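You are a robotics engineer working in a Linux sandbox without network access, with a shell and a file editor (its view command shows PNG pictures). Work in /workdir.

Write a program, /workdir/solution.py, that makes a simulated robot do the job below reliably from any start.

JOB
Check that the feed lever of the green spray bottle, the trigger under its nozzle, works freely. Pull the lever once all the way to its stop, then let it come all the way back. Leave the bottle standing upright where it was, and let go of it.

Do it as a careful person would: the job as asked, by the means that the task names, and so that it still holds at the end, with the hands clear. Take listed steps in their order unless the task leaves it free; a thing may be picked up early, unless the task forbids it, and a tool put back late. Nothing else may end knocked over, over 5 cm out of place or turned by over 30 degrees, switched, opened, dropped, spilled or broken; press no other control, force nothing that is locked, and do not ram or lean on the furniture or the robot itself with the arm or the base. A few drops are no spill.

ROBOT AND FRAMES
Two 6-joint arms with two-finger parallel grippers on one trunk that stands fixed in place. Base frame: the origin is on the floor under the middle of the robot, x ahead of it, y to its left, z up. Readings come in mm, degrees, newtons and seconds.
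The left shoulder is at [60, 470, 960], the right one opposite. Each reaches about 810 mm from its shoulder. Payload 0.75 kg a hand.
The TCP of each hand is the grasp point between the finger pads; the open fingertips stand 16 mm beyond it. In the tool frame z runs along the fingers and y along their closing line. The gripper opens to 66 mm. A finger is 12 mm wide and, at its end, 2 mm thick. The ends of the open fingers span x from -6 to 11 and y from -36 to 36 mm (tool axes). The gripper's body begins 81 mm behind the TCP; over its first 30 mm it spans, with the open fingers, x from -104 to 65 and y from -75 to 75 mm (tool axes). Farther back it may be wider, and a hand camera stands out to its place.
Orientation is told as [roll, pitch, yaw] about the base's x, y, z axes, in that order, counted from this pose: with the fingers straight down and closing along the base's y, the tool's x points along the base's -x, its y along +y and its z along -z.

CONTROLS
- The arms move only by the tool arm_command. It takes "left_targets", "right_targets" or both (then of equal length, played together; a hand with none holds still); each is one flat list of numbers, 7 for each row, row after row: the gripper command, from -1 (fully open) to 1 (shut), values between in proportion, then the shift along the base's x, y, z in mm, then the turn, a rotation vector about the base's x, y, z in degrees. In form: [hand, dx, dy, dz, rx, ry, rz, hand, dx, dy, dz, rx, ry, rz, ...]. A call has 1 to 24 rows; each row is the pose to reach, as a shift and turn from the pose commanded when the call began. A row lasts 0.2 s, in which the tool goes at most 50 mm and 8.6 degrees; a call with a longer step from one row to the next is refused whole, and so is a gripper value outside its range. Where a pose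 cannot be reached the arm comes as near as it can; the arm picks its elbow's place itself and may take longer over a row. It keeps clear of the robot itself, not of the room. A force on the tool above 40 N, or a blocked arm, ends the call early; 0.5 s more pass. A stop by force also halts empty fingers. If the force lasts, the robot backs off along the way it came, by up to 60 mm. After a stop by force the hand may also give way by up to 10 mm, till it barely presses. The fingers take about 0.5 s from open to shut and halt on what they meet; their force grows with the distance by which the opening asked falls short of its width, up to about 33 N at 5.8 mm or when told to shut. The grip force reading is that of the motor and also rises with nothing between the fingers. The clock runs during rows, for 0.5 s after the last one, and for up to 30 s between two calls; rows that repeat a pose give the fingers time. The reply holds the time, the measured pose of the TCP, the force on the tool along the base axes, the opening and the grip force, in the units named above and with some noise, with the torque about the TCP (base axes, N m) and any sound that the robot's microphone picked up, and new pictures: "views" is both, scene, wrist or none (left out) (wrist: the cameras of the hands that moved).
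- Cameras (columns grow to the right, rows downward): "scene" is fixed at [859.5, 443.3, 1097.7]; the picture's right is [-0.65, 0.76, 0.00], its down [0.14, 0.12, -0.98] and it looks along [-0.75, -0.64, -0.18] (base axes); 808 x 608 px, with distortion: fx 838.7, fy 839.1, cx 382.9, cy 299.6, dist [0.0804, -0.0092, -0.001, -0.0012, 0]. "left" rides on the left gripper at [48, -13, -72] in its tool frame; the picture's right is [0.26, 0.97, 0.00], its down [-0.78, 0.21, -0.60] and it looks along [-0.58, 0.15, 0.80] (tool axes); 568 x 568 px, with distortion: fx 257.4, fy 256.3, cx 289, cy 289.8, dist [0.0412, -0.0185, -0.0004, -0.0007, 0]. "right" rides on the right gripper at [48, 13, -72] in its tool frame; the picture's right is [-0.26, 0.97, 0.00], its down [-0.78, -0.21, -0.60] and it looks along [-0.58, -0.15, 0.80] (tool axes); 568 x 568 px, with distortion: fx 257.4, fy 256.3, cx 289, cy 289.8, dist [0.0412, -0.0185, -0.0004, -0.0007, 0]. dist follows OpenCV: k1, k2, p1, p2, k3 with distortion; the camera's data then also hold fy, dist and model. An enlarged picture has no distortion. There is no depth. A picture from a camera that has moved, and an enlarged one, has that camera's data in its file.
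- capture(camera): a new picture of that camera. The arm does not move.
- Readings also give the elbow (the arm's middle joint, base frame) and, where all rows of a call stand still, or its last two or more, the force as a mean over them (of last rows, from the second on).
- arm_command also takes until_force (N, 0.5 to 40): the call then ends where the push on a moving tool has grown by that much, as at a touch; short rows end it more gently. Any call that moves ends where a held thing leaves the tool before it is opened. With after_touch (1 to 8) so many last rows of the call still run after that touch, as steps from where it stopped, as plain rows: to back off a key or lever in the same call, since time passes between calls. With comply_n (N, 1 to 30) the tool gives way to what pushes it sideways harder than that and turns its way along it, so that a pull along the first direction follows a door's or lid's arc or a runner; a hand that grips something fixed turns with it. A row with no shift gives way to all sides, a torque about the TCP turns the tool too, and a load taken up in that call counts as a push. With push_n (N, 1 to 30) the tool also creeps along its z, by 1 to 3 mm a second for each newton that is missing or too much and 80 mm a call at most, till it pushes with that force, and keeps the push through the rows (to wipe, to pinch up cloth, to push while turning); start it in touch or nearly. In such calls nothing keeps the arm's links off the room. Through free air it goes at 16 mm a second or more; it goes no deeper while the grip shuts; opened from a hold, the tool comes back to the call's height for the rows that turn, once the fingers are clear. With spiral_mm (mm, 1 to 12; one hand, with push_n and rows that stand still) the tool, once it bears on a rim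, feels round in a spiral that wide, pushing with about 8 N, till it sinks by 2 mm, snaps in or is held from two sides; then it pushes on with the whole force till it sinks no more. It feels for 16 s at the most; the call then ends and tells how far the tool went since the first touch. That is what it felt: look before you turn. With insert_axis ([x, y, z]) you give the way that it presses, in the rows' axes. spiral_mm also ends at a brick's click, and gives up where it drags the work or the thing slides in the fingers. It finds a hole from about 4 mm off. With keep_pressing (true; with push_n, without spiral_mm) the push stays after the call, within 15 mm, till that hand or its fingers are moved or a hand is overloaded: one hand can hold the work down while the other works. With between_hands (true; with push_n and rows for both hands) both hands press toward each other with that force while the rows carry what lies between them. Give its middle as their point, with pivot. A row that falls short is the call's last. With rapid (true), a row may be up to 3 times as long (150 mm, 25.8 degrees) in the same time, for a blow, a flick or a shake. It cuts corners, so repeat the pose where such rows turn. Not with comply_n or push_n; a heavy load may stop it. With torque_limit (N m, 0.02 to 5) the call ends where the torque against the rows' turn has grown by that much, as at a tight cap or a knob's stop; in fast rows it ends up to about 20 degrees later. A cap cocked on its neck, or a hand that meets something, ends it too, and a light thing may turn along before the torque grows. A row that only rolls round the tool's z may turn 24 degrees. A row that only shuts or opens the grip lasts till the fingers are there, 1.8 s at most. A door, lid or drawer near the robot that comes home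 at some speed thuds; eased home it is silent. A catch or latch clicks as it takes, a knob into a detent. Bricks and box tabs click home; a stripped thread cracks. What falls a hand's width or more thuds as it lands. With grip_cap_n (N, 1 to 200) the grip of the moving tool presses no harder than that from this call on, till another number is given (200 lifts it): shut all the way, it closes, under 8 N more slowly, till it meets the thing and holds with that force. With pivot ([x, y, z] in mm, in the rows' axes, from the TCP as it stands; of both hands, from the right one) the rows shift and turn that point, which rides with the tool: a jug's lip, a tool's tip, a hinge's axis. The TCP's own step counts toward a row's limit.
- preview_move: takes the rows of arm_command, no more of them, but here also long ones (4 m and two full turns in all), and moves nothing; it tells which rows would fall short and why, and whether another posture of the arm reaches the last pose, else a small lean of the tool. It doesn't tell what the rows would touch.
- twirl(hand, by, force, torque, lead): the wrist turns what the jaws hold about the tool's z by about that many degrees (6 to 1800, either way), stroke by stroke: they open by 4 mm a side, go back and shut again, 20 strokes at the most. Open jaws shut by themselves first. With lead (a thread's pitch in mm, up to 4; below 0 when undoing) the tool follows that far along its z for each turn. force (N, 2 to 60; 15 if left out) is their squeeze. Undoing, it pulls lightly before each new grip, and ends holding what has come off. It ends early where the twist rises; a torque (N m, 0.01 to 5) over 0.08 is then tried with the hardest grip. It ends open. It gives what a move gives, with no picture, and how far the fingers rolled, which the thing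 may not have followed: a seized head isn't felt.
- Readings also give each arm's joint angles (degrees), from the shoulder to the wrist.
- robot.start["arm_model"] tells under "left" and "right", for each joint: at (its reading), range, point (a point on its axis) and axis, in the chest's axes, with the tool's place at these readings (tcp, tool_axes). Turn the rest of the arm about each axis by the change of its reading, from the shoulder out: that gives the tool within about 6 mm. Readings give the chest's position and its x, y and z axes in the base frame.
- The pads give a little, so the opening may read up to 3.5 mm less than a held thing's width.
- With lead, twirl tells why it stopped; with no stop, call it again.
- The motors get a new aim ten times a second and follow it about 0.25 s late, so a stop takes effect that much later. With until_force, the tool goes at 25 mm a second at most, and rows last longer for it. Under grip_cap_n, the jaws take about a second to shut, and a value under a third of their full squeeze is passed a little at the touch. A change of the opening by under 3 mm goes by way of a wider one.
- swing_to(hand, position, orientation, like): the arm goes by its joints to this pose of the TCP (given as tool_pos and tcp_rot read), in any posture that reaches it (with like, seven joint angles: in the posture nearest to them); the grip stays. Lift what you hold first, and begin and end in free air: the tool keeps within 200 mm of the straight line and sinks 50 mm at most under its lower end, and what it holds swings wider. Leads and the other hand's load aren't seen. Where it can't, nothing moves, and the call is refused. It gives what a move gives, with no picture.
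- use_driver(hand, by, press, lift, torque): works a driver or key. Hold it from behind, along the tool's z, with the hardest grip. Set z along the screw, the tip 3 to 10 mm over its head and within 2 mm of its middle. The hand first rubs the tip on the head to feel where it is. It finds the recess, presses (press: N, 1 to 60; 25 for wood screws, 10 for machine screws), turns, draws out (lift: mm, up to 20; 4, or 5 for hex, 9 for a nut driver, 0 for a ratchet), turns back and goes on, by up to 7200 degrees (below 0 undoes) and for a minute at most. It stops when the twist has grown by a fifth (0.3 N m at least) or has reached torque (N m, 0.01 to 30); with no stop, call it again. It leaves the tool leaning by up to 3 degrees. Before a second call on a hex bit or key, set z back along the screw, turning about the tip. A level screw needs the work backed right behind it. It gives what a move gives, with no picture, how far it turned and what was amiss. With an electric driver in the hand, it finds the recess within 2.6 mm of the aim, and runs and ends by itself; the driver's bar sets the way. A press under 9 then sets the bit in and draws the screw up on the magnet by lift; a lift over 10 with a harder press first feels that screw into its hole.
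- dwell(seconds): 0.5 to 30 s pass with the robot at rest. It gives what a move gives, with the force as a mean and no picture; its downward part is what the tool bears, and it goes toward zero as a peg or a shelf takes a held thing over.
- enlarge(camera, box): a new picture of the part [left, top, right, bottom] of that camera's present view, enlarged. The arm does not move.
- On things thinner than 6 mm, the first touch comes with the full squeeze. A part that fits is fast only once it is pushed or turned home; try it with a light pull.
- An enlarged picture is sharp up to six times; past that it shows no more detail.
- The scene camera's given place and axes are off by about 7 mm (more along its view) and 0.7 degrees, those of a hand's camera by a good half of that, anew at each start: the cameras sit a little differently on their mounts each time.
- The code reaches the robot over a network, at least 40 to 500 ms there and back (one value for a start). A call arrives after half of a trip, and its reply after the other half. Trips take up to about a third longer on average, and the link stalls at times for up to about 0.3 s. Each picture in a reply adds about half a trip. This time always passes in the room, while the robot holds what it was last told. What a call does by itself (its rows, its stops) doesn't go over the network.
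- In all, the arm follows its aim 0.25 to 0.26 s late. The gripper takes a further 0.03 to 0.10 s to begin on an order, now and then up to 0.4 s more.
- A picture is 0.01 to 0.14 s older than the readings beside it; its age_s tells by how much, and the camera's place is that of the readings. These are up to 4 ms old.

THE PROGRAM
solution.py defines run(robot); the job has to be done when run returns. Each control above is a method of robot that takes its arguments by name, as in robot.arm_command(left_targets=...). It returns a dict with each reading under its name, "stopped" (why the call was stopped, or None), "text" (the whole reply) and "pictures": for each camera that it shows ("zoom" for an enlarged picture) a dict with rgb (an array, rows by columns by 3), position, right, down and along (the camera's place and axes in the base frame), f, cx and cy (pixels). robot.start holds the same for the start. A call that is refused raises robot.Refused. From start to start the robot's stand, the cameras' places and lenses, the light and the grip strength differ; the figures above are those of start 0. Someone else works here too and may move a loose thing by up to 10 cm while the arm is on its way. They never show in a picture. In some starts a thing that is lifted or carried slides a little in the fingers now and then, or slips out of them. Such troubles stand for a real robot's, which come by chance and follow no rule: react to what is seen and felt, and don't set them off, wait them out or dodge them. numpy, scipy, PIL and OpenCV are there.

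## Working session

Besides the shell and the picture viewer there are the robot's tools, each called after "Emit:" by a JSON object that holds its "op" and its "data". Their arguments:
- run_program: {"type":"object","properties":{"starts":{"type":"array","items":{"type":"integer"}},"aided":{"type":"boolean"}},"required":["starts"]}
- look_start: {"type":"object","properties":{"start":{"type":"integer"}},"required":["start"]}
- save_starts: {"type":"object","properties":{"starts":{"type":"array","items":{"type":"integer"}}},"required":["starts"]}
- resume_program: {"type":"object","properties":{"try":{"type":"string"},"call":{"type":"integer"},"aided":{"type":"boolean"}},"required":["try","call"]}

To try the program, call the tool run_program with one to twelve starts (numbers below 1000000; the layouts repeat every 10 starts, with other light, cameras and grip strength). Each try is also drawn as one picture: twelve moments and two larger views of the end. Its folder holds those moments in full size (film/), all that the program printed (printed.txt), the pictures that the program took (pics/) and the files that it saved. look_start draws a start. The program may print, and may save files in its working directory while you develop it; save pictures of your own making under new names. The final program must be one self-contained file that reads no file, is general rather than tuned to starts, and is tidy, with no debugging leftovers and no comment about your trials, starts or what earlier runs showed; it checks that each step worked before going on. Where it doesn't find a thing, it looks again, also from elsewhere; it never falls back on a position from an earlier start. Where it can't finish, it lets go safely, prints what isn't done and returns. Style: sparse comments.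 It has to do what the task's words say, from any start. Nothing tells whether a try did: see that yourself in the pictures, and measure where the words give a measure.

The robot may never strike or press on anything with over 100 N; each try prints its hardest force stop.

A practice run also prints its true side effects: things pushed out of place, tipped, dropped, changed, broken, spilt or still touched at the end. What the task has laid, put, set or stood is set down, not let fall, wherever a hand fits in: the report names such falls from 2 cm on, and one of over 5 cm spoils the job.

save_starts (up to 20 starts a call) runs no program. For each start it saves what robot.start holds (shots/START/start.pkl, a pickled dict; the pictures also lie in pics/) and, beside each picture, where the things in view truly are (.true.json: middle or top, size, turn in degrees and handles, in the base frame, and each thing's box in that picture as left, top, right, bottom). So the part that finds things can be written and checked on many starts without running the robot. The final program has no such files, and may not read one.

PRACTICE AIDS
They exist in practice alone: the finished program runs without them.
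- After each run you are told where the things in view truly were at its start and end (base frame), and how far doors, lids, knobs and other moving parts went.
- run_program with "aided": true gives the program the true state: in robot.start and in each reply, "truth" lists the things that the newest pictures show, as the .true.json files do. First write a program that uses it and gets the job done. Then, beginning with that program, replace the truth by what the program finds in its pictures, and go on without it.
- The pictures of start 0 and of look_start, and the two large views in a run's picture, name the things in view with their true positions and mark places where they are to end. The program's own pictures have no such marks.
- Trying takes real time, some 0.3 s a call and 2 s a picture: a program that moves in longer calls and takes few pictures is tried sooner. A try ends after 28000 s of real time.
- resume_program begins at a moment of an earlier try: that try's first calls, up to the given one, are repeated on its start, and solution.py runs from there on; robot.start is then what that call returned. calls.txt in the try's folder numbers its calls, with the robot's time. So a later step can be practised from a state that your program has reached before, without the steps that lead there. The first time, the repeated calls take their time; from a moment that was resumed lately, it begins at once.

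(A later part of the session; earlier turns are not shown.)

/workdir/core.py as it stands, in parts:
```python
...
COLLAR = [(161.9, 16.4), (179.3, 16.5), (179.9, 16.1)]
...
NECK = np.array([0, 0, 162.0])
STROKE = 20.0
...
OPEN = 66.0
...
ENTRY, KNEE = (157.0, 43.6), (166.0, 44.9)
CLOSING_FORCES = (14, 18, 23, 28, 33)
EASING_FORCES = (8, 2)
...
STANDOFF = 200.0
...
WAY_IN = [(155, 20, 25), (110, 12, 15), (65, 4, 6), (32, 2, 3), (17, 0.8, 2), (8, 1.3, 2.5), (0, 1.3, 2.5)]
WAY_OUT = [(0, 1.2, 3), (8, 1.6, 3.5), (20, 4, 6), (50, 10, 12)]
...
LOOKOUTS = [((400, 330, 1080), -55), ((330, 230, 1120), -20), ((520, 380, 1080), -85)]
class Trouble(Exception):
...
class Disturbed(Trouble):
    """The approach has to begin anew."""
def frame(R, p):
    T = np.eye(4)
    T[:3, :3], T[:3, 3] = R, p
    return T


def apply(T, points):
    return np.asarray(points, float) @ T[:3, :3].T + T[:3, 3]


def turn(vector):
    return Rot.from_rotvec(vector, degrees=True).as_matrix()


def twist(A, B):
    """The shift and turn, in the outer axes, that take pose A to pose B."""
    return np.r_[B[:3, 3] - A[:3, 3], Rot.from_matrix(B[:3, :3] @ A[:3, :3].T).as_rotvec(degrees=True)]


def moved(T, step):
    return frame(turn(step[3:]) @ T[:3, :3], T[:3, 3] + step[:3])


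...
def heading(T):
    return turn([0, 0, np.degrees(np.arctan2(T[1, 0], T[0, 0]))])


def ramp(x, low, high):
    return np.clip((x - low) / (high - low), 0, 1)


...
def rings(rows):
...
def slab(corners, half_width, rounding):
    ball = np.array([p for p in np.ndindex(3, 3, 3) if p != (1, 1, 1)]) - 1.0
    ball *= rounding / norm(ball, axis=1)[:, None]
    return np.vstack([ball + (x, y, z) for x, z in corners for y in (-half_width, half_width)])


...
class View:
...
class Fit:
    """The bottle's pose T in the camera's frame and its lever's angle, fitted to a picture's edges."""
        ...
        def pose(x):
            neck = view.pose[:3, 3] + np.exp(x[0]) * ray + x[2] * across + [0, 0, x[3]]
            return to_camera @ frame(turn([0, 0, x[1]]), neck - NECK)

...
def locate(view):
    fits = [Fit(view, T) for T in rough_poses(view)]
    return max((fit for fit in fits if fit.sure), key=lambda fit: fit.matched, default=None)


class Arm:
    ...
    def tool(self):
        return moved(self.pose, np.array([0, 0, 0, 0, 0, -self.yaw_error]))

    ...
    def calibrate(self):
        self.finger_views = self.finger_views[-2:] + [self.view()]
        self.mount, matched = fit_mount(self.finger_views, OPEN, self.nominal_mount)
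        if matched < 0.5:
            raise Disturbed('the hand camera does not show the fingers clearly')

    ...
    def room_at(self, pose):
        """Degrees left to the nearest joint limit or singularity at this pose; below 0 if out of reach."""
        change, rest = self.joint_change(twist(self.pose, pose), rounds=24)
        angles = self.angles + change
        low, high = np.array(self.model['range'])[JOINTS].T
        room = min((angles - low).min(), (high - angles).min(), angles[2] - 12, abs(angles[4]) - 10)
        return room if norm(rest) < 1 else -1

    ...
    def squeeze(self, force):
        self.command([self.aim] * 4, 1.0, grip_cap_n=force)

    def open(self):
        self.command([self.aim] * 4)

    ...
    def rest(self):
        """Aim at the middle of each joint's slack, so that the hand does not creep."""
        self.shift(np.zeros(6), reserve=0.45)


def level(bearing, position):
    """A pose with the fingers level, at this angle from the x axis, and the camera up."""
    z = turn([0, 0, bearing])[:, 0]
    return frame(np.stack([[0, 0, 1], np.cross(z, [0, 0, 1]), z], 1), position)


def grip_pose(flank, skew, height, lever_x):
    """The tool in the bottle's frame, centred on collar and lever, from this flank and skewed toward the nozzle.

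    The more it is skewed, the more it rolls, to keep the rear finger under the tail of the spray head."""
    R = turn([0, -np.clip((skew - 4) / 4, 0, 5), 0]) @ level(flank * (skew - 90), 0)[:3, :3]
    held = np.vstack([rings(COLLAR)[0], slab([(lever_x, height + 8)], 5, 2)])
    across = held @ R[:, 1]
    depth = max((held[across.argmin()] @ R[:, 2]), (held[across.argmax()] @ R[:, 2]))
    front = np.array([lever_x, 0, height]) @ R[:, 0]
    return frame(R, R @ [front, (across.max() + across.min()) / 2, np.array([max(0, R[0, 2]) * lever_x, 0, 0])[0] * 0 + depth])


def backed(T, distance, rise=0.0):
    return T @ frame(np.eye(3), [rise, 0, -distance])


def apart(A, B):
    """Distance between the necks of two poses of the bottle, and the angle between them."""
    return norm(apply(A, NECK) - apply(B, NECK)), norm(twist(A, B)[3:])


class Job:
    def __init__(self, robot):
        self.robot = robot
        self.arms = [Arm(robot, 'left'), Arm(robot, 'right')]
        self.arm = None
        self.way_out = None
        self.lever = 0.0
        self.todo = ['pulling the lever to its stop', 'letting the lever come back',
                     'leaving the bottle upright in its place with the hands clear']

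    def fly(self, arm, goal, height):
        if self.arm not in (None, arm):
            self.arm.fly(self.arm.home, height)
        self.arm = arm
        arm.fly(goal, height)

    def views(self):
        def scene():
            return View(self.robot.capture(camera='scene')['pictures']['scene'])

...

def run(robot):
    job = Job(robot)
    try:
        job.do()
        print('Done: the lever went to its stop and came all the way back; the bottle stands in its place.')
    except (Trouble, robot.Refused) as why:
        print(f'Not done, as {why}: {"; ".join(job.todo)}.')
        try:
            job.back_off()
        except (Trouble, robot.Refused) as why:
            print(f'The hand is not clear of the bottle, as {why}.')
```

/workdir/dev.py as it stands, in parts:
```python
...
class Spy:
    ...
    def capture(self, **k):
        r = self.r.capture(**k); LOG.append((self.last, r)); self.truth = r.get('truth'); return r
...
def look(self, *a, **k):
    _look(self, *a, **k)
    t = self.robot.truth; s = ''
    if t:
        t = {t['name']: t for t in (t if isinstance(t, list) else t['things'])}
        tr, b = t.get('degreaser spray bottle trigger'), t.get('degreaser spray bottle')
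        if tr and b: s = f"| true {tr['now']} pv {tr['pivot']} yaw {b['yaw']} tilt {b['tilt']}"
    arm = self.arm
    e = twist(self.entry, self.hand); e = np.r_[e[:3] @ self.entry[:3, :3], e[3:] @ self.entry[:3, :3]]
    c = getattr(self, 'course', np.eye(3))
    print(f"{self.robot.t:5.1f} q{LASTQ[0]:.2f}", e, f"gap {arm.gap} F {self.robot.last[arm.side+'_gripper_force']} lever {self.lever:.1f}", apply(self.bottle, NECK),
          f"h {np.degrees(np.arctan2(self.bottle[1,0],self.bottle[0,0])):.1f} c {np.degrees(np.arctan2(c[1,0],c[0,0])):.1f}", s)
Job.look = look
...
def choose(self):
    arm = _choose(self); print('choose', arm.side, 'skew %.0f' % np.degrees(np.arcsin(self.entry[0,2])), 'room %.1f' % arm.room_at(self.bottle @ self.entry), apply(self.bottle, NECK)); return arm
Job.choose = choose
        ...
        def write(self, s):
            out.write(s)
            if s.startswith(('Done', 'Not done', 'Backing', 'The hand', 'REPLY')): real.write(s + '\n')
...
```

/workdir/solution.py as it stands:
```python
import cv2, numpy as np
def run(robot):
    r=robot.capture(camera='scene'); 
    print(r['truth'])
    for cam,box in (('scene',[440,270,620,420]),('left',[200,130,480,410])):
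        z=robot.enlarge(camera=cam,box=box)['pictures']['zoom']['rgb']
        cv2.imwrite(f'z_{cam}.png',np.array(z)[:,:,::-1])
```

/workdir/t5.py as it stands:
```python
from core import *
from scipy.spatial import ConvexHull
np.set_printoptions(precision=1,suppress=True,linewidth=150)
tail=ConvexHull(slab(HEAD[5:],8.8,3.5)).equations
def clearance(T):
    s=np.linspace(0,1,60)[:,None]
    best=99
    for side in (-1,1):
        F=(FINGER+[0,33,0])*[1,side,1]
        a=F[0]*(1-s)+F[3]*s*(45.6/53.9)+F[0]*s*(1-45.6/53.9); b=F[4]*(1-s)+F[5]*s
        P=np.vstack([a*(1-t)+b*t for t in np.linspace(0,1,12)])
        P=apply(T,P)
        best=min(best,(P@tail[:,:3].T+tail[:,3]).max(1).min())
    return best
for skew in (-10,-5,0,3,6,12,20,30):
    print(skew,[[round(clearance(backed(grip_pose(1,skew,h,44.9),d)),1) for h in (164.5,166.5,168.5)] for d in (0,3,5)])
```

```bash
cd /workdir && python3 - <<'EOF'
s=open('core.py').read()
a=s.index('def grip_pose')
s=s[:a]+'''def grip_pose(flank, skew, height, lever_x):
    """The tool in the bottle's frame, its tips centred on collar and lever, from this flank and skewed toward
    the nozzle. The more it is skewed, the more it rolls, to keep the rear finger under the head's tail."""
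    R = turn([0, -np.clip((skew - 3) / 3, 0, 4), 0]) @ level(flank * (skew - 90), 0)[:3, :3]
    across = np.vstack([rings(COLLAR)[0], slab([(lever_x, height + 8)], 5, 2)]) @ R[:, 1]
    up, _, lever_depth = np.array([lever_x, 0, height]) @ R
    depth = max(height * R[2, 2] - 9.5, lever_depth - 14)
    return frame(R, R @ [up, (across.max() + across.min()) / 2, depth])


def backed(T, distance, rise=0.0):
    return T @ frame(np.eye(3), [rise, 0, -distance])


def apart(A, B):
    """The level distance between the necks of two poses of the bottle, and the angle between them."""
    return norm((apply(A, NECK) - apply(B, NECK))[:2]), norm(twist(A, B)[3:])


class Job:
    def __init__(self, robot):
        self.robot = robot
        self.arms = [Arm(robot, 'left'), Arm(robot, 'right')]
        self.arm = None
        self.distance = STANDOFF
        self.stood = None
        self.todo = ['pulling the lever to its stop', 'letting the lever come back',
                     'leaving the bottle upright in its place with the hands clear']

    def fly(self, arm, goal, height):
        if self.arm not in (None, arm):
            self.arm.fly(self.arm.home, height)
        self.arm = arm
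        arm.fly(goal, height)

    def views(self):
        def scene():
            return View(self.robot.capture(camera='scene')['pictures']['scene'])

        yield scene()
        for arm in self.arms:
            yield arm.view()
        for arm in self.arms:
            for (x, y, z), bearing in LOOKOUTS:
                self.fly(arm, level(arm.sign * bearing, [x, arm.sign * y, z]), z + 50)
                yield arm.view()
                yield scene()

    def survey(self):
        for view in self.views():
            fit = locate(view)
            if fit:
                self.bottle = view.pose @ fit.T
                return
        raise Trouble('the bottle was not found')

    def station(self, grip, distance=0.0):
        return backed(grip_pose(self.flank, self.skew, *grip), distance)

    def choose(self):
        """Pick the hand and its way in: as square to the lever as its reach allows."""
        options = []
        for arm in self.arms:
            for flank in (1, -1):
                for skew in range(-14, 31, 2):
                    entry = self.bottle @ grip_pose(flank, skew, *ENTRY)
                    if arm.sign * entry[1, 2] > 0.5:
                        continue
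                    room = min(arm.room_at(backed(entry, distance)) for distance in (0, STANDOFF))
                    if room > 1:
                        cost = abs(skew - 2) + 3 * max(0, 6 - room) + 6 * (arm is not (self.arm or self.arms[0]))
                        options.append((cost, arm, flank, skew))
        if not options:
            raise Trouble('the lever is out of reach')
        _, arm, self.flank, self.skew = min(options, key=lambda option: option[0])
        return arm

    def take_stand(self):
        """Bring a hand to the bottle's side, where its camera has the bottle in view."""
        self.stood = None
        self.survey()
        for attempt in range(4):
            arm = self.choose()
            upright = frame(heading(self.bottle), apply(self.bottle, NECK) - NECK)
            standoff = backed(upright @ self.station(ENTRY), STANDOFF, 50)
            off = twist(arm.pose, standoff)
            if attempt and arm is self.arm and norm(off[:3]) < 80 and norm(off[3:]) < 20:
                return
            self.fly(arm, standoff, upright[2, 3] + 350)
            arm.calibrate()
            self.look()
        raise Disturbed('the bottle keeps changing its place')

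    def look(self, lever=None):
        """Fit the bottle in the hand camera; with a guess of the lever's angle, that is measured too."""
        arm = self.arm
        camera = arm.tool() @ inv(arm.mount)
        for _ in range(2):
            view = arm.view()
            fit = Fit(view, inv(camera) @ self.bottle, lever or 0.0, lever is not None)
            if not fit.sure:
                fit = locate(view)
            if fit:
                self.bottle, self.lever = camera @ fit.T, fit.angle
                return
        raise Disturbed('the hand camera lost the bottle')

    def standing(self):
        """The pose that the bottle would take if it leant on no finger."""
        if self.stood is None:
            return self.bottle
        lean = np.degrees(np.cross(self.bottle[:3, 2], self.stood[:3, 2]))
        return moved(self.bottle, np.r_[0, 0, 0, lean * ramp(norm(lean), 0.3, 1.2)])

    def steer(self, grip, distance, across, otherwise):
        """Bring the hand to a station; tells whether it got within these bounds."""
        for attempt in range(9):
            bottle = self.standing()
            hand = inv(bottle) @ self.arm.tool()
            if self.stood is not None:
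                self.skew = np.degrees(np.arcsin(hand[0, 2]))
            goal = self.station(grip, distance)
            step = twist(hand, goal)
            bounds = otherwise, across, otherwise
            if (np.abs(step[:3] @ goal[:3, :3]) < bounds).all() and norm(step[3:]) < otherwise + 0.5:
                return True
            if attempt < 8:
                span = max(self.distance, distance)
                self.distance = min(self.distance, distance)
                before = self.bottle
                self.arm.shift(np.r_[heading(bottle) @ step[:3], bottle[:3, :3] @ step[3:]])
                self.distance = distance
                self.look()
                shift, angle = apart(before, self.bottle)
                if self.stood is None and (shift > 3 + 0.08 * span or angle > 3 + 0.03 * span):
                    raise Disturbed('the bottle has moved')
        return False

    def approach(self):
        arm, first = self.arm, None
        for distance, across, otherwise in WAY_IN:
            if not self.steer(ENTRY, distance, across, otherwise):
                raise Disturbed('the hand did not line up with the lever')
            # The way that the hand is seen to go, against the way read, tells how far off its heading is read.
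            relative = inv(arm.tool()) @ self.bottle
            read, seen = complex(*arm.pose[:2, 3]), complex(*(arm.pose[:3, :3] @ apply(relative, NECK))[:2])
            if first is None:
                first = read, seen
            elif distance > 15:
                arm.yaw_error = np.angle((first[1] - seen) / (read - first[0]), deg=True)
                self.bottle = arm.tool() @ relative
        self.stood = self.bottle
        if not self.steer(KNEE, 0, 1.0, 1.6):
            raise Disturbed("the hand did not line up with the lever's knee")
        arm.rest()

    def read_lever(self):
        self.look(np.clip((63.3 - self.arm.gap) * 1.8, 0, STROKE))
        return self.lever

    def pull(self):
        """Squeeze harder in steps, till more force moves the lever no farther."""
        for force in CLOSING_FORCES:
            gap = self.arm.gap
            self.arm.squeeze(force)
            if self.arm.gap < 45:
                raise Disturbed('the finger slid off the lever')
            if self.read_lever() > STROKE - 2 and gap - self.arm.gap < 0.7:
                self.todo.pop(0)
                return
        raise Trouble(f'the lever went only {self.lever:.0f} of {STROKE:.0f} degrees')

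    def release(self):
        for force in EASING_FORCES:
            self.arm.squeeze(force)
        for _ in range(4):
            self.arm.open()
            if self.read_lever() < 1.5 and self.arm.gap > OPEN - 1.5:
                self.todo.pop(0)
                return
        raise Trouble(f'the lever stays at {self.lever:.0f} degrees')

    def withdraw(self):
        self.steer(KNEE, 0, 1.1, 4)
        for distance, across, otherwise in WAY_OUT:
            self.steer(ENTRY, distance, across, otherwise)
        shift, angle = apart(self.stood, self.bottle)
        self.back_off()
        if shift > 25 or angle > 20:
            raise Trouble(f'the bottle is {shift:.0f} mm and {angle:.0f} degrees off its place')
        self.todo.pop(0)

    def back_off(self):
        """Let go, and back straight away along the fingers."""
        way, self.distance = STANDOFF - self.distance, STANDOFF
        if way > 0:
            self.arm.open()
            outward = -self.arm.tool()[:3, 2] * [1, 1, 0]
            for length in (20, way - 20):
                self.arm.shift(np.r_[outward * length, 0, 0, 0])

    def do(self):
        for _ in range(5):
            try:
                self.take_stand()
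                self.approach()
                self.pull()
                break
            except Disturbed as why:
                print(f'Backing off: {why}.')
                self.back_off()
        else:
            raise Trouble('the hand got no hold of the lever')
        self.release()
        self.withdraw()


'''+s[s.index('def run(robot)'):]
open('core.py','w').write(s)
d=open('dev.py').read()
d=d.replace("e = twist(self.entry, self.hand); e = np.r_[e[:3] @ self.entry[:3, :3], e[3:] @ self.entry[:3, :3]]","E = self.station(ENTRY); e = twist(E, inv(self.bottle) @ arm.tool()); e = np.r_[e[:3] @ E[:3, :3], e[3:] @ E[:3, :3]]")
d=d.replace("    c = getattr(self, 'course', np.eye(3))\n","    c = np.degrees(np.cross(self.stood[:3, 2], self.bottle[:3, 2]))[:2] if self.stood is not None else ''\n")
d=d.replace("c {np.degrees(np.arctan2(c[1,0],c[0,0])):.1f}","ye {arm.yaw_error:.1f} {c}")
d=d.replace("np.degrees(np.arcsin(self.entry[0,2]))","self.skew").replace("self.bottle @ self.entry","self.bottle @ self.station(ENTRY)")
open('dev.py','w').write(d)
EOF
sed -i 's/^for skew in.*/for skew in (-14,-10,-4,0,2,4,6,8,12,16,20,30):/; s/^    print(skew.*/    print(skew,[round(clearance(grip_pose(1,skew,h,44.9)),1) for h in (164.5,166,167.5)],grip_pose(1,skew,166,44.9)[:3,3],grip_pose(-1,skew,166,44.9)[:3,3])/' t5.py; python3 t5.py | sed 's/np.float64//g'; cat core.py dev.py > solution.py
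```

```text
-14 [(9.4), (8.2), (7.1)] [ 17.    5.5 166. ] [ 17.   -5.5 166. ]
-10 [(8.6), (7.5), (6.4)] [ 16.7   6.7 166. ] [ 16.7  -6.7 166. ]
-4 [(6.9), (5.8), (4.7)] [ 16.    8.4 166. ] [ 16.   -8.4 166. ]
0 [(5.5), (4.5), (3.4)] [ 15.2   9.5 166. ] [ 15.2  -9.5 166. ]
2 [(4.9), (3.8), (2.8)] [ 15.  10. 166.] [ 15. -10. 166.]
4 [(4.8), (3.5), (2.5)] [ 14.7  10.6 165.8] [ 14.7 -10.6 165.8]
6 [(5.0), (3.7), (2.4)] [ 14.4  10.9 165.5] [ 14.4 -10.9 165.5]
8 [(4.8), (3.5), (2.1)] [ 14.2   9.8 165.1] [ 14.2  -9.8 165.1]
12 [(4.8), (3.4), (2.1)] [ 14.1   7.8 164.4] [ 14.1  -7.8 164.4]
16 [(5.3), (4.0), (2.6)] [ 14.3   5.8 163.9] [ 14.3  -5.8 163.9]
20 [(4.5), (3.2), (1.8)] [ 14.5   3.8 163.9] [ 14.5  -3.8 163.9]
30 [(3.3), (1.9), (0.5)] [ 16.1  -0.5 164. ] [ 16.1   0.5 164. ]
```

Emit:
{"op": "run_program", "data": {"starts": [0,1,2], "aided": true}}

```text
start 0: the program ran to its end; ended at 69 s after 47 calls; force stops 0; side effects: none; picture: runs/010_start0/film.png
truly, at the start (base frame, mm): degreaser spray bottle trigger middle [549.0, 50.0, 960.0], turned to -0.0 degrees (shut 0.0, open 20.0); degreaser spray bottle middle [519.0, 50.0, 892.0], turned 180.0 degrees; spanner middle [680.0, 220.0, 784.0], turned -84.0 degrees
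truly, at the end (base frame, mm): degreaser spray bottle trigger middle [553.0, 51.0, 960.0], turned to -0.0 degrees (shut 0.0, open 20.0); degreaser spray bottle middle [523.0, 51.0, 892.0], turned -179.0 degrees; spanner middle [680.0, 220.0, 784.0], turned -84.0 degrees; wire brush middle [675.0, -69.0, 794.0], turned 83.0 degrees; near left strap middle [877.0, 134.0, 805.0], turned to 0.0 degrees (shut 0.0, open 50.0)
truly, parts that move: degreaser spray bottle trigger turns from 0 (shut) to 20 (open) degrees: -0 at the start, -0 to 20 on the way, -0 at the end; near left strap turns from 0 (shut) to 50 (open) degrees: 0 at the start, 0 to 0 on the way, 0 at the end
Done: the lever went to its stop and came all the way back; the bottle stands in its place.

start 1: the program ran to its end; ended at 65 s after 53 calls; force stops 0; side effects: none; picture: runs/010_start1/film.png
truly, at the start (base frame, mm): degreaser spray bottle trigger middle [549.0, 0.0, 960.0], turned to -0.0 degrees (shut 0.0, open 20.0); degreaser spray bottle middle [518.0, 0.0, 892.0], turned 180.0 degrees; spanner middle [680.0, 170.0, 784.0], turned -84.0 degrees; wire brush middle [675.0, -119.0, 794.0], turned 83.0 degrees
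truly, at the end (base frame, mm): degreaser spray bottle trigger middle [554.0, 4.0, 960.0], turned to -0.0 degrees (shut 0.0, open 20.0); degreaser spray bottle middle [523.0, 2.0, 892.0], turned -177.0 degrees; spanner middle [680.0, 170.0, 784.0], turned -84.0 degrees; wire brush middle [675.0, -119.0, 794.0], turned 83.0 degrees; steel test plate middle [450.0, 550.0, 783.0], turned -87.0 degrees; near left strap middle [877.0, 84.0, 805.0], turned to 0.0 degrees (shut 0.0, open 50.0)
truly, parts that move: degreaser spray bottle trigger turns from 0 (shut) to 20 (open) degrees: -0 at the start, -0 to 20 on the way, -0 at the end; near left strap turns from 0 (shut) to 50 (open) degrees: 0 at the start, 0 to 0 on the way, 0 at the end
Done: the lever went to its stop and came all the way back; the bottle stands in its place.

start 2: the program ran to its end; ended at 65 s after 51 calls; force stops 0; side effects: none; picture: runs/010_start2/film.png
truly, at the start (base frame, mm): degreaser spray bottle trigger middle [599.0, 0.0, 960.0], turned to -0.0 degrees (shut 0.0, open 20.0); degreaser spray bottle middle [568.0, 0.0, 892.0], turned 180.0 degrees
truly, at the end (base frame, mm): degreaser spray bottle trigger middle [602.0, 1.0, 960.0], turned to -0.0 degrees (shut 0.0, open 20.0); degreaser spray bottle middle [572.0, 1.0, 892.0], turned -179.0 degrees; spanner middle [730.0, 170.0, 784.0], turned -84.0 degrees; wire brush middle [725.0, -119.0, 794.0], turned 83.0 degrees; near left strap middle [927.0, 84.0, 805.0], turned to 0.0 degrees (shut 0.0, open 50.0)
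truly, parts that move: degreaser spray bottle trigger turns from 0 (shut) to 20 (open) degrees: -0 at the start, -0 to 20 on the way, -0 at the end; near left strap turns from 0 (shut) to 50 (open) degrees: 0 at the start, 0 to 0 on the way, 0 at the end
Done: the lever went to its stop and came all the way back; the bottle stands in its place.
```

```bash
cd /workdir; for i in 0 1 2; do cat runs/010_start$i/trace.txt | sed 's/  */ /g; s/\.0\b//g'; done
```

```text
choose left skew 2 room 21 [509.4 44.9 934.9]
mount [-2.1 -1. -1.1 0.1 -0. -0.2] 0.95
 11.3 q0.81 [ 42.9 9.5 -189. -0.9 -1.5 -2.9] gap 66 F 0.1 lever -0 [525.1 56.2 947.3] h 1.8 ye 0 | true -0 pv [545, 50, 983] yaw 180 tilt 0
choose left skew 2 room 21.8 [525.1 56.2 947.3]
 16 q0.95 [ 5.1 -5.4 -155.9 -1.7 0.3 0.7] gap 66 F 0 lever -0 [522.7 56.1 944. ] h 3.8 ye 0 | true -0 pv [545, 50, 983] yaw 180 tilt 0
 18.9 q0.84 [ 1.1 -2.6 -109. 0.2 -0.2 0.4] gap 66 F 0 lever -0 [520.5 56.2 943.5] h 3.7 ye 0 | true -0 pv [545, 50, 983] yaw 180 tilt 0
 21.8 q0.95 [ -1.1 2.3 -65.8 1.4 -0. 0.1] gap 66 F 0 lever -0 [515. 56.7 943.8] h -0.3 ye 2.7 | true -0 pv [545, 50, 983] yaw 180 tilt 0
 24.5 q0.95 [ -1.5 0.7 -32. 0.2 -0.1 -0.1] gap 66 F 0 lever 0 [515.1 56.4 944.1] h -0.4 ye 2.6 | true -0 pv [545, 50, 983] yaw 180 tilt 0
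 27 q0.95 [ -1.5 1. -17.3 -0.2 -0.2 0. ] gap 66 F 0 lever 0 [515.4 55.9 944.2] h -0.3 ye 2.6 | true -0 pv [545, 50, 983] yaw 180 tilt 0
 29.2 q0.94 [ 1.1 -0.7 -15.9 -0.1 -0. 0.1] gap 66 F 0.2 lever 0 [515.5 56.1 944.2] h -0.2 ye 2.6 | true -0 pv [545, 50, 983] yaw 180 tilt 0
 31.5 q0.94 [-1.1 0.8 -7.6 -0.4 0.1 0.1] gap 66 F 0 lever 0 [515.5 56.2 944.5] h 0 ye 2.5 | true -0 pv [545, 50, 983] yaw 180 tilt 0
 33.8 q0.92 [-0.5 0. -0.6 0.1 -0.1 -0.3] gap 66 F 0.1 lever 0 [515.5 56.2 944. ] h 0.1 ye 2.5 | true -0 pv [545, 50, 983] yaw 180 tilt 0
 36.1 q0.93 [10. -1.3 0.3 -0.1 -0.3 0.5] gap 66 F 0.1 lever 0 [516. 56.3 944.5] h 0.2 ye 2.5 [-0.1 -0. ] | true -0 pv [545, 50, 983] yaw 180 tilt 0
 40.2 q0.92 [10.9 2.3 0.4 0.2 -0.1 -0.2] gap 58.3 F 10.9 lever 10.8 [519.2 56.1 944.7] h -0.1 ye 2.5 [ 0. -0.2] | true 10.9 pv [548, 50, 983] yaw 180 tilt 0
 42.3 q0.94 [10.7 4.5 0.4 0.2 -0.1 -0.6] gap 53.4 F 15 lever 19.7 [521. 55.9 944.7] h -0.1 ye 2.5 [ 0. -0.2] | true 20 pv [550, 49, 983] yaw 180 tilt 0
 44.3 q0.93 [10.8 4.5 0.4 0.2 -0.2 -0.6] gap 53.1 F 19.8 lever 19.7 [520.8 55.8 944.7] h -0.2 ye 2.5 [ 0.1 -0.3] | true 20 pv [550, 49, 983] yaw 180 tilt 0
 49.5 q0.92 [11.7 0.7 0.2 -0.2 -0.1 0.7] gap 66.1 F 0 lever 0.2 [519.7 56.7 944.6] h 0.7 ye 2.5 [-0.1 -0.3] | true -0 pv [548, 51, 983] yaw -179 tilt 0
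 51.8 q0.93 [ 8.2 0.4 0.1 -0.1 0.1 0.4] gap 66.1 F 0.1 lever 0 [519.7 57.1 944.2] h 0.7 ye 2.5 [-0. -0.] | true -0 pv [549, 51, 983] yaw -179 tilt 0
 54.1 q0.93 [ 0.5 -0.1 0.4 0. 0. 0.2] gap 66.1 F 0 lever 0 [519.7 57. 944.1] h 0.7 ye 2.5 [-0. -0.1] | true -0 pv [549, 51, 983] yaw -179 tilt 0
 56.4 q0.94 [ 0. 1. -7.7 0.1 0.1 -0.6] gap 66.1 F 0.1 lever 0 [519.8 57.1 944.4] h 0.6 ye 2.5 [0. 0.] | true -0 pv [549, 51, 983] yaw -179 tilt 0
 58.9 q0.95 [ -0.5 0.3 -19.9 0.2 -0.1 -0.1] gap 66.1 F 0.2 lever 0 [519.6 56.9 944.4] h 0.4 ye 2.5 [-0. -0.] | true -0 pv [549, 51, 983] yaw -179 tilt 0
 61.5 q0.93 [ 1.9 -0.6 -50.1 0.2 -0. 0.1] gap 66.1 F 0 lever -0 [519.8 57.1 944.4] h 0.3 ye 2.5 [-0.1 -0.1] | true -0 pv [549, 51, 983] yaw -179 tilt 0
Done: the lever went to its stop and came all the way back; the bottle stands in its place.
choose left skew 2 room 19.9 [507.9 -2.8 951. ]
mount [-1.8 2.2 5.9 -0. 0.1 0.2] 0.96
 11 q0.00 [ 50.7 22.4 -182.4 -4.6 -4.6 1.7] gap 66.1 F 0.1 lever -0 [545.6 17. 967.9] h 6.3 ye 0 | true -0 pv [545, 0, 983] yaw 180 tilt 0
choose left skew 2 room 19.1 [545.6 17. 967.9]
 16.9 q0.93 [ 4.7 -4.3 -152.9 -1.2 0.9 0.8] gap 66.1 F 0 lever -0 [546. 19.8 962.6] h 7.9 ye 0 | true -0 pv [545, 0, 983] yaw 180 tilt 0
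 19.2 q0.92 [ -1.5 -3.6 -108.9 0.7 -0.5 0.4] gap 66.1 F 0.1 lever -0 [541.9 19.4 960.7] h 7.1 ye 0 | true -0 pv [545, 0, 983] yaw 180 tilt 0
 21.5 q0.90 [ -0.5 1.6 -68. 1.2 -0.8 0.5] gap 66.1 F 0.1 lever -0 [530.4 19.2 959.2] h 0.7 ye 5.2 | true -0 pv [545, 0, 983] yaw 180 tilt 0
 23.9 q0.95 [ -2. 1.6 -31.9 0.7 -0. 0. ] gap 66.1 F 0.1 lever -0 [529.9 19.2 958.5] h -0.4 ye 5.7 | true -0 pv [545, 0, 983] yaw 180 tilt 0
 25.8 q0.95 [ -0.4 1. -16.9 0.1 -0. 0.4] gap 66.1 F 0 lever 0 [529.7 19. 958.4] h -0.3 ye 5.6 | true -0 pv [545, 0, 983] yaw 180 tilt 0
 27.6 q0.94 [ 1.9 -0.4 -16.4 -0.3 -0.1 0.4] gap 66.1 F 0.1 lever 0 [529.3 19.1 958.4] h -0.2 ye 5.6 | true -0 pv [545, 0, 983] yaw 180 tilt 0
 29.3 q0.93 [-1.5 0. -8.4 0.1 0. -0.5] gap 66.1 F 0 lever 0 [529.6 19.3 957.8] h -0.3 ye 5.9 | true -0 pv [545, 0, 983] yaw 180 tilt 0
 31.1 q0.94 [-2. -1.4 -0.4 0.1 0. -0.1] gap 66.1 F 0.1 lever 0 [529.6 19.2 957.6] h -0.4 ye 5.9 | true -0 pv [545, 0, 983] yaw 180 tilt 0
 32.8 q0.94 [-0.9 0.2 0.3 -0.1 -0.1 0.2] gap 66.1 F 0.1 lever 0 [529.7 19.2 958. ] h -0.4 ye 5.9 | true -0 pv [545, 0, 983] yaw 180 tilt 0
 34.6 q0.93 [ 9.3 -1.1 0.9 -0. -0.3 0.4] gap 66.1 F 0 lever 0 [528.8 18.8 958.7] h -0.4 ye 5.9 [-0. -0.1] | true -0 pv [545, 0, 983] yaw 180 tilt 0
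 38.3 q0.94 [ 9.1 2.9 1. 0.2 -0.5 -0.8] gap 56.7 F 11.1 lever 12.8 [532.1 18.4 958.7] h -0.8 ye 5.9 [-0. -0.7] | true 12.9 pv [548, -1, 984] yaw 180 tilt 1
 39.8 q0.92 [ 9.1 4.7 0.9 0.2 -0.5 -0.8] gap 52.9 F 16.3 lever 19.7 [533.8 18.2 958.6] h -0.8 ye 5.9 [-0. -0.6] | true 20 pv [550, -1, 984] yaw 180 tilt 1
 41.3 q0.88 [ 9.1 4.6 1. 0.1 -0.5 -0.8] gap 53.1 F 19.8 lever 19.7 [533.8 18.1 958.6] h -0.7 ye 5.9 [ 0. -0.6] | true 20 pv [550, -1, 984] yaw 180 tilt 1
 45.6 q0.95 [10.7 0.7 0.8 -0.4 -0.3 0.2] gap 65.9 F 0.1 lever 0.2 [532.3 19.3 958.5] h 0.1 ye 5.9 [-0.1 -0.4] | true -0 pv [548, 1, 983] yaw -179 tilt 0
 47.3 q0.93 [ 9.4 0.4 -0.4 -0.4 0. 0.1] gap 65.9 F 0.1 lever 0 [533.3 19.5 958.3] h 0.5 ye 5.9 [-0. -0.1] | true -0 pv [550, 1, 983] yaw -179 tilt 0
 49 q0.93 [ 6.9 -0.8 0.1 0. 0. 0.2] gap 65.9 F 0 lever 0 [533.4 19.7 958.3] h 0.5 ye 5.9 [-0.1 -0. ] | true -0 pv [550, 1, 983] yaw -179 tilt 0
 50.8 q0.94 [ 0.5 0.7 -0.5 -0.3 -0.2 -0.2] gap 65.9 F 0.1 lever 0 [533.8 19.7 957.8] h 0.8 ye 5.9 [-0.1 -0. ] | true -0 pv [550, 1, 983] yaw -179 tilt 0
 52.5 q0.94 [ 0.7 1. -6. -2.2 0.3 -0. ] gap 65.9 F 0.2 lever 0 [534.5 20.9 958.4] h 2.9 ye 5.9 [ 0. -0.1] | true -0 pv [550, 4, 983] yaw -177 tilt 0
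 54.2 q0.94 [ 0.6 -0.8 -8.2 0.3 -0.1 -0.1] gap 65.9 F 0.1 lever 0 [534.2 21.2 958.7] h 2.8 ye 5.9 [-0. -0.1] | true -0 pv [550, 4, 983] yaw -177 tilt 0
 56 q0.96 [ 1.8 0.1 -19.3 0.1 0. -0.1] gap 65.9 F 0.1 lever -0 [534.4 21.1 958.7] h 2.8 ye 5.9 [ 0. -0.2] | true -0 pv [550, 4, 983] yaw -177 tilt 0
 58.1 q0.96 [ 1.7 0.1 -50.6 -0.1 0.2 -0.4] gap 65.9 F 0 lever -0 [534.3 21.2 960. ] h 2.9 ye 5.9 [ 0. -0.5] | true -0 pv [550, 4, 983] yaw -177 tilt 0
Done: the lever went to its stop and came all the way back; the bottle stands in its place.
choose left skew 2 room 8.2 [565.9 10.7 939.7]
mount [-0.5 -1.9 0. 0. -0.3 -0. ] 0.95
 10.2 q0.93 [ 44.5 -1.7 -206.9 -0.7 -1.6 1.2] gap 66.1 F 0 lever -0 [566.8 3.9 948.6] h 1.3 ye 0 | true -0 pv [595, 0, 983] yaw 180 tilt 0
choose left skew 2 room 9.2 [566.8 3.9 948.6]
 14.8 q0.95 [ 2. -2.1 -155.5 -0. 0.1 0.1] gap 66.1 F 0 lever -0 [567.7 4.5 946.8] h 1.9 ye 0 | true -0 pv [595, 0, 983] yaw 180 tilt 0
 17.4 q0.93 [ -0. 0.9 -110.3 0.4 -0.2 0.1] gap 66.1 F 0.2 lever -0 [566.9 4.2 946.1] h 1.3 ye 0 | true -0 pv [595, 0, 983] yaw 180 tilt 0
 19.9 q0.97 [ -0.5 1.9 -64.3 0.7 -0.4 0. ] gap 66.1 F 0 lever -0 [564.8 4.3 945.7] h -0.1 ye 1 | true -0 pv [595, 0, 983] yaw 180 tilt 0
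 22.2 q0.96 [ -0.6 1.3 -31.9 0.3 0.2 -0.1] gap 66.1 F 0 lever 0 [564.8 4.5 945.6] h -0.5 ye 1.1 | true -0 pv [595, 0, 983] yaw 180 tilt 0
 24.3 q0.96 [ -1.6 0.5 -17.7 -0.3 0.1 0.1] gap 66.1 F 0 lever 0 [564.8 4.2 945.6] h -0.4 ye 1 | true -0 pv [595, 0, 983] yaw 180 tilt 0
 26.2 q0.95 [-0.7 0.3 -8.3 -0.4 0.1 0.1] gap 66.1 F 0 lever 0 [565.1 4.1 945.5] h -0.2 ye 1 | true -0 pv [595, 0, 983] yaw 180 tilt 0
 28.2 q0.94 [ 0.3 0.5 0.1 0.1 -0.2 -0.4] gap 66.1 F 0.1 lever 0 [564.8 4.2 945.4] h -0.2 ye 1 | true -0 pv [595, 0, 983] yaw 180 tilt 0
 30.1 q0.91 [11. -1.1 0.3 0. -0.1 0.3] gap 66.1 F 0 lever 0 [564.5 4.1 945.3] h -0 ye 1 [-0. 0.] | true -0 pv [595, 0, 983] yaw 180 tilt 0
 32.1 q0.92 [11.5 -1.3 -0.4 0. -0. 0.3] gap 66.1 F 0.2 lever 0 [564.7 4. 945.5] h -0 ye 1 [-0. -0.1] | true -0 pv [595, 0, 983] yaw 180 tilt 0
 34 q0.94 [ 9.1 -0.7 -0.8 0. -0. -0.1] gap 66.1 F 0.1 lever 0 [564.7 4.2 945.5] h -0.1 ye 1 [-0. 0.] | true -0 pv [595, 0, 983] yaw 180 tilt 0
 37.6 q0.93 [ 8.5 3.5 -0.9 0.1 -0.2 -1. ] gap 56.3 F 13.4 lever 15 [568.1 3.9 945.3] h -0.3 ye 1 [ 0. -0.1] | true 15.3 pv [598, -1, 983] yaw 180 tilt 0
 39.5 q0.95 [ 8.5 4.2 -0.9 0. -0.2 -1.1] gap 54.1 F 13.7 lever 17.9 [568.5 3.8 945.4] h -0.4 ye 1 [ 0.1 -0.2] | true 18.2 pv [599, -1, 983] yaw 180 tilt 0
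 41.2 q0.94 [ 8.5 4.7 -0.9 0. -0.1 -1. ] gap 52.8 F 22.2 lever 19.6 [569.3 3.7 945.4] h -0.3 ye 1 [ 0.1 -0. ] | true 20 pv [599, -1, 983] yaw 180 tilt 0
 42.9 q0.95 [ 8.5 4.7 -0.9 0. -0.1 -1. ] gap 52.8 F 22.6 lever 19.6 [569.3 3.8 945.3] h -0.2 ye 1 [ 0.1 -0. ] | true 20 pv [599, -1, 983] yaw 180 tilt 0
 47.9 q0.94 [ 9.2 0.8 -1.2 -0.7 0. -0.1] gap 66 F 0 lever 0.2 [567.8 4.8 945.4] h 0.9 ye 1 [-0. -0.1] | true -0 pv [598, 1, 983] yaw -179 tilt 0
 49.8 q0.92 [ 6.9 0.1 0.8 -0.1 -0.2 0.1] gap 66 F 0 lever 0 [567.9 4.9 945.5] h 1 ye 1 [-0. 0.] | true -0 pv [598, 1, 983] yaw -179 tilt 0
 51.8 q0.91 [2.7 0.4 0.7 0.1 0.3 0.1] gap 66 F 0 lever 0 [568.3 4.9 945.4] h 0.9 ye 1 [ 0. -0.] | true -0 pv [598, 1, 983] yaw -179 tilt 0
 53.7 q0.96 [-3.5 0.7 -8.3 0.1 -0. -0.3] gap 66 F 0 lever 0 [568.3 4.7 945.7] h 0.8 ye 1 [-0. 0.] | true -0 pv [598, 1, 983] yaw -179 tilt 0
 55.8 q0.95 [ 0.6 -0.6 -19.8 -0. -0.2 -0.2] gap 66 F 0 lever 0 [568.2 4.8 945.7] h 0.8 ye 1 [-0.1 0. ] | true -0 pv [598, 1, 983] yaw -179 tilt 0
 58.2 q0.96 [ 0.9 -0.5 -49.9 -0. 0.1 -0. ] gap 66 F 0.1 lever -0 [567.8 4.7 945.7] h 0.6 ye 1 [-0.1 -0. ] | true -0 pv [598, 1, 983] yaw -179 tilt 0
Done: the lever went to its stop and came all the way back; the bottle stands in its place.
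```

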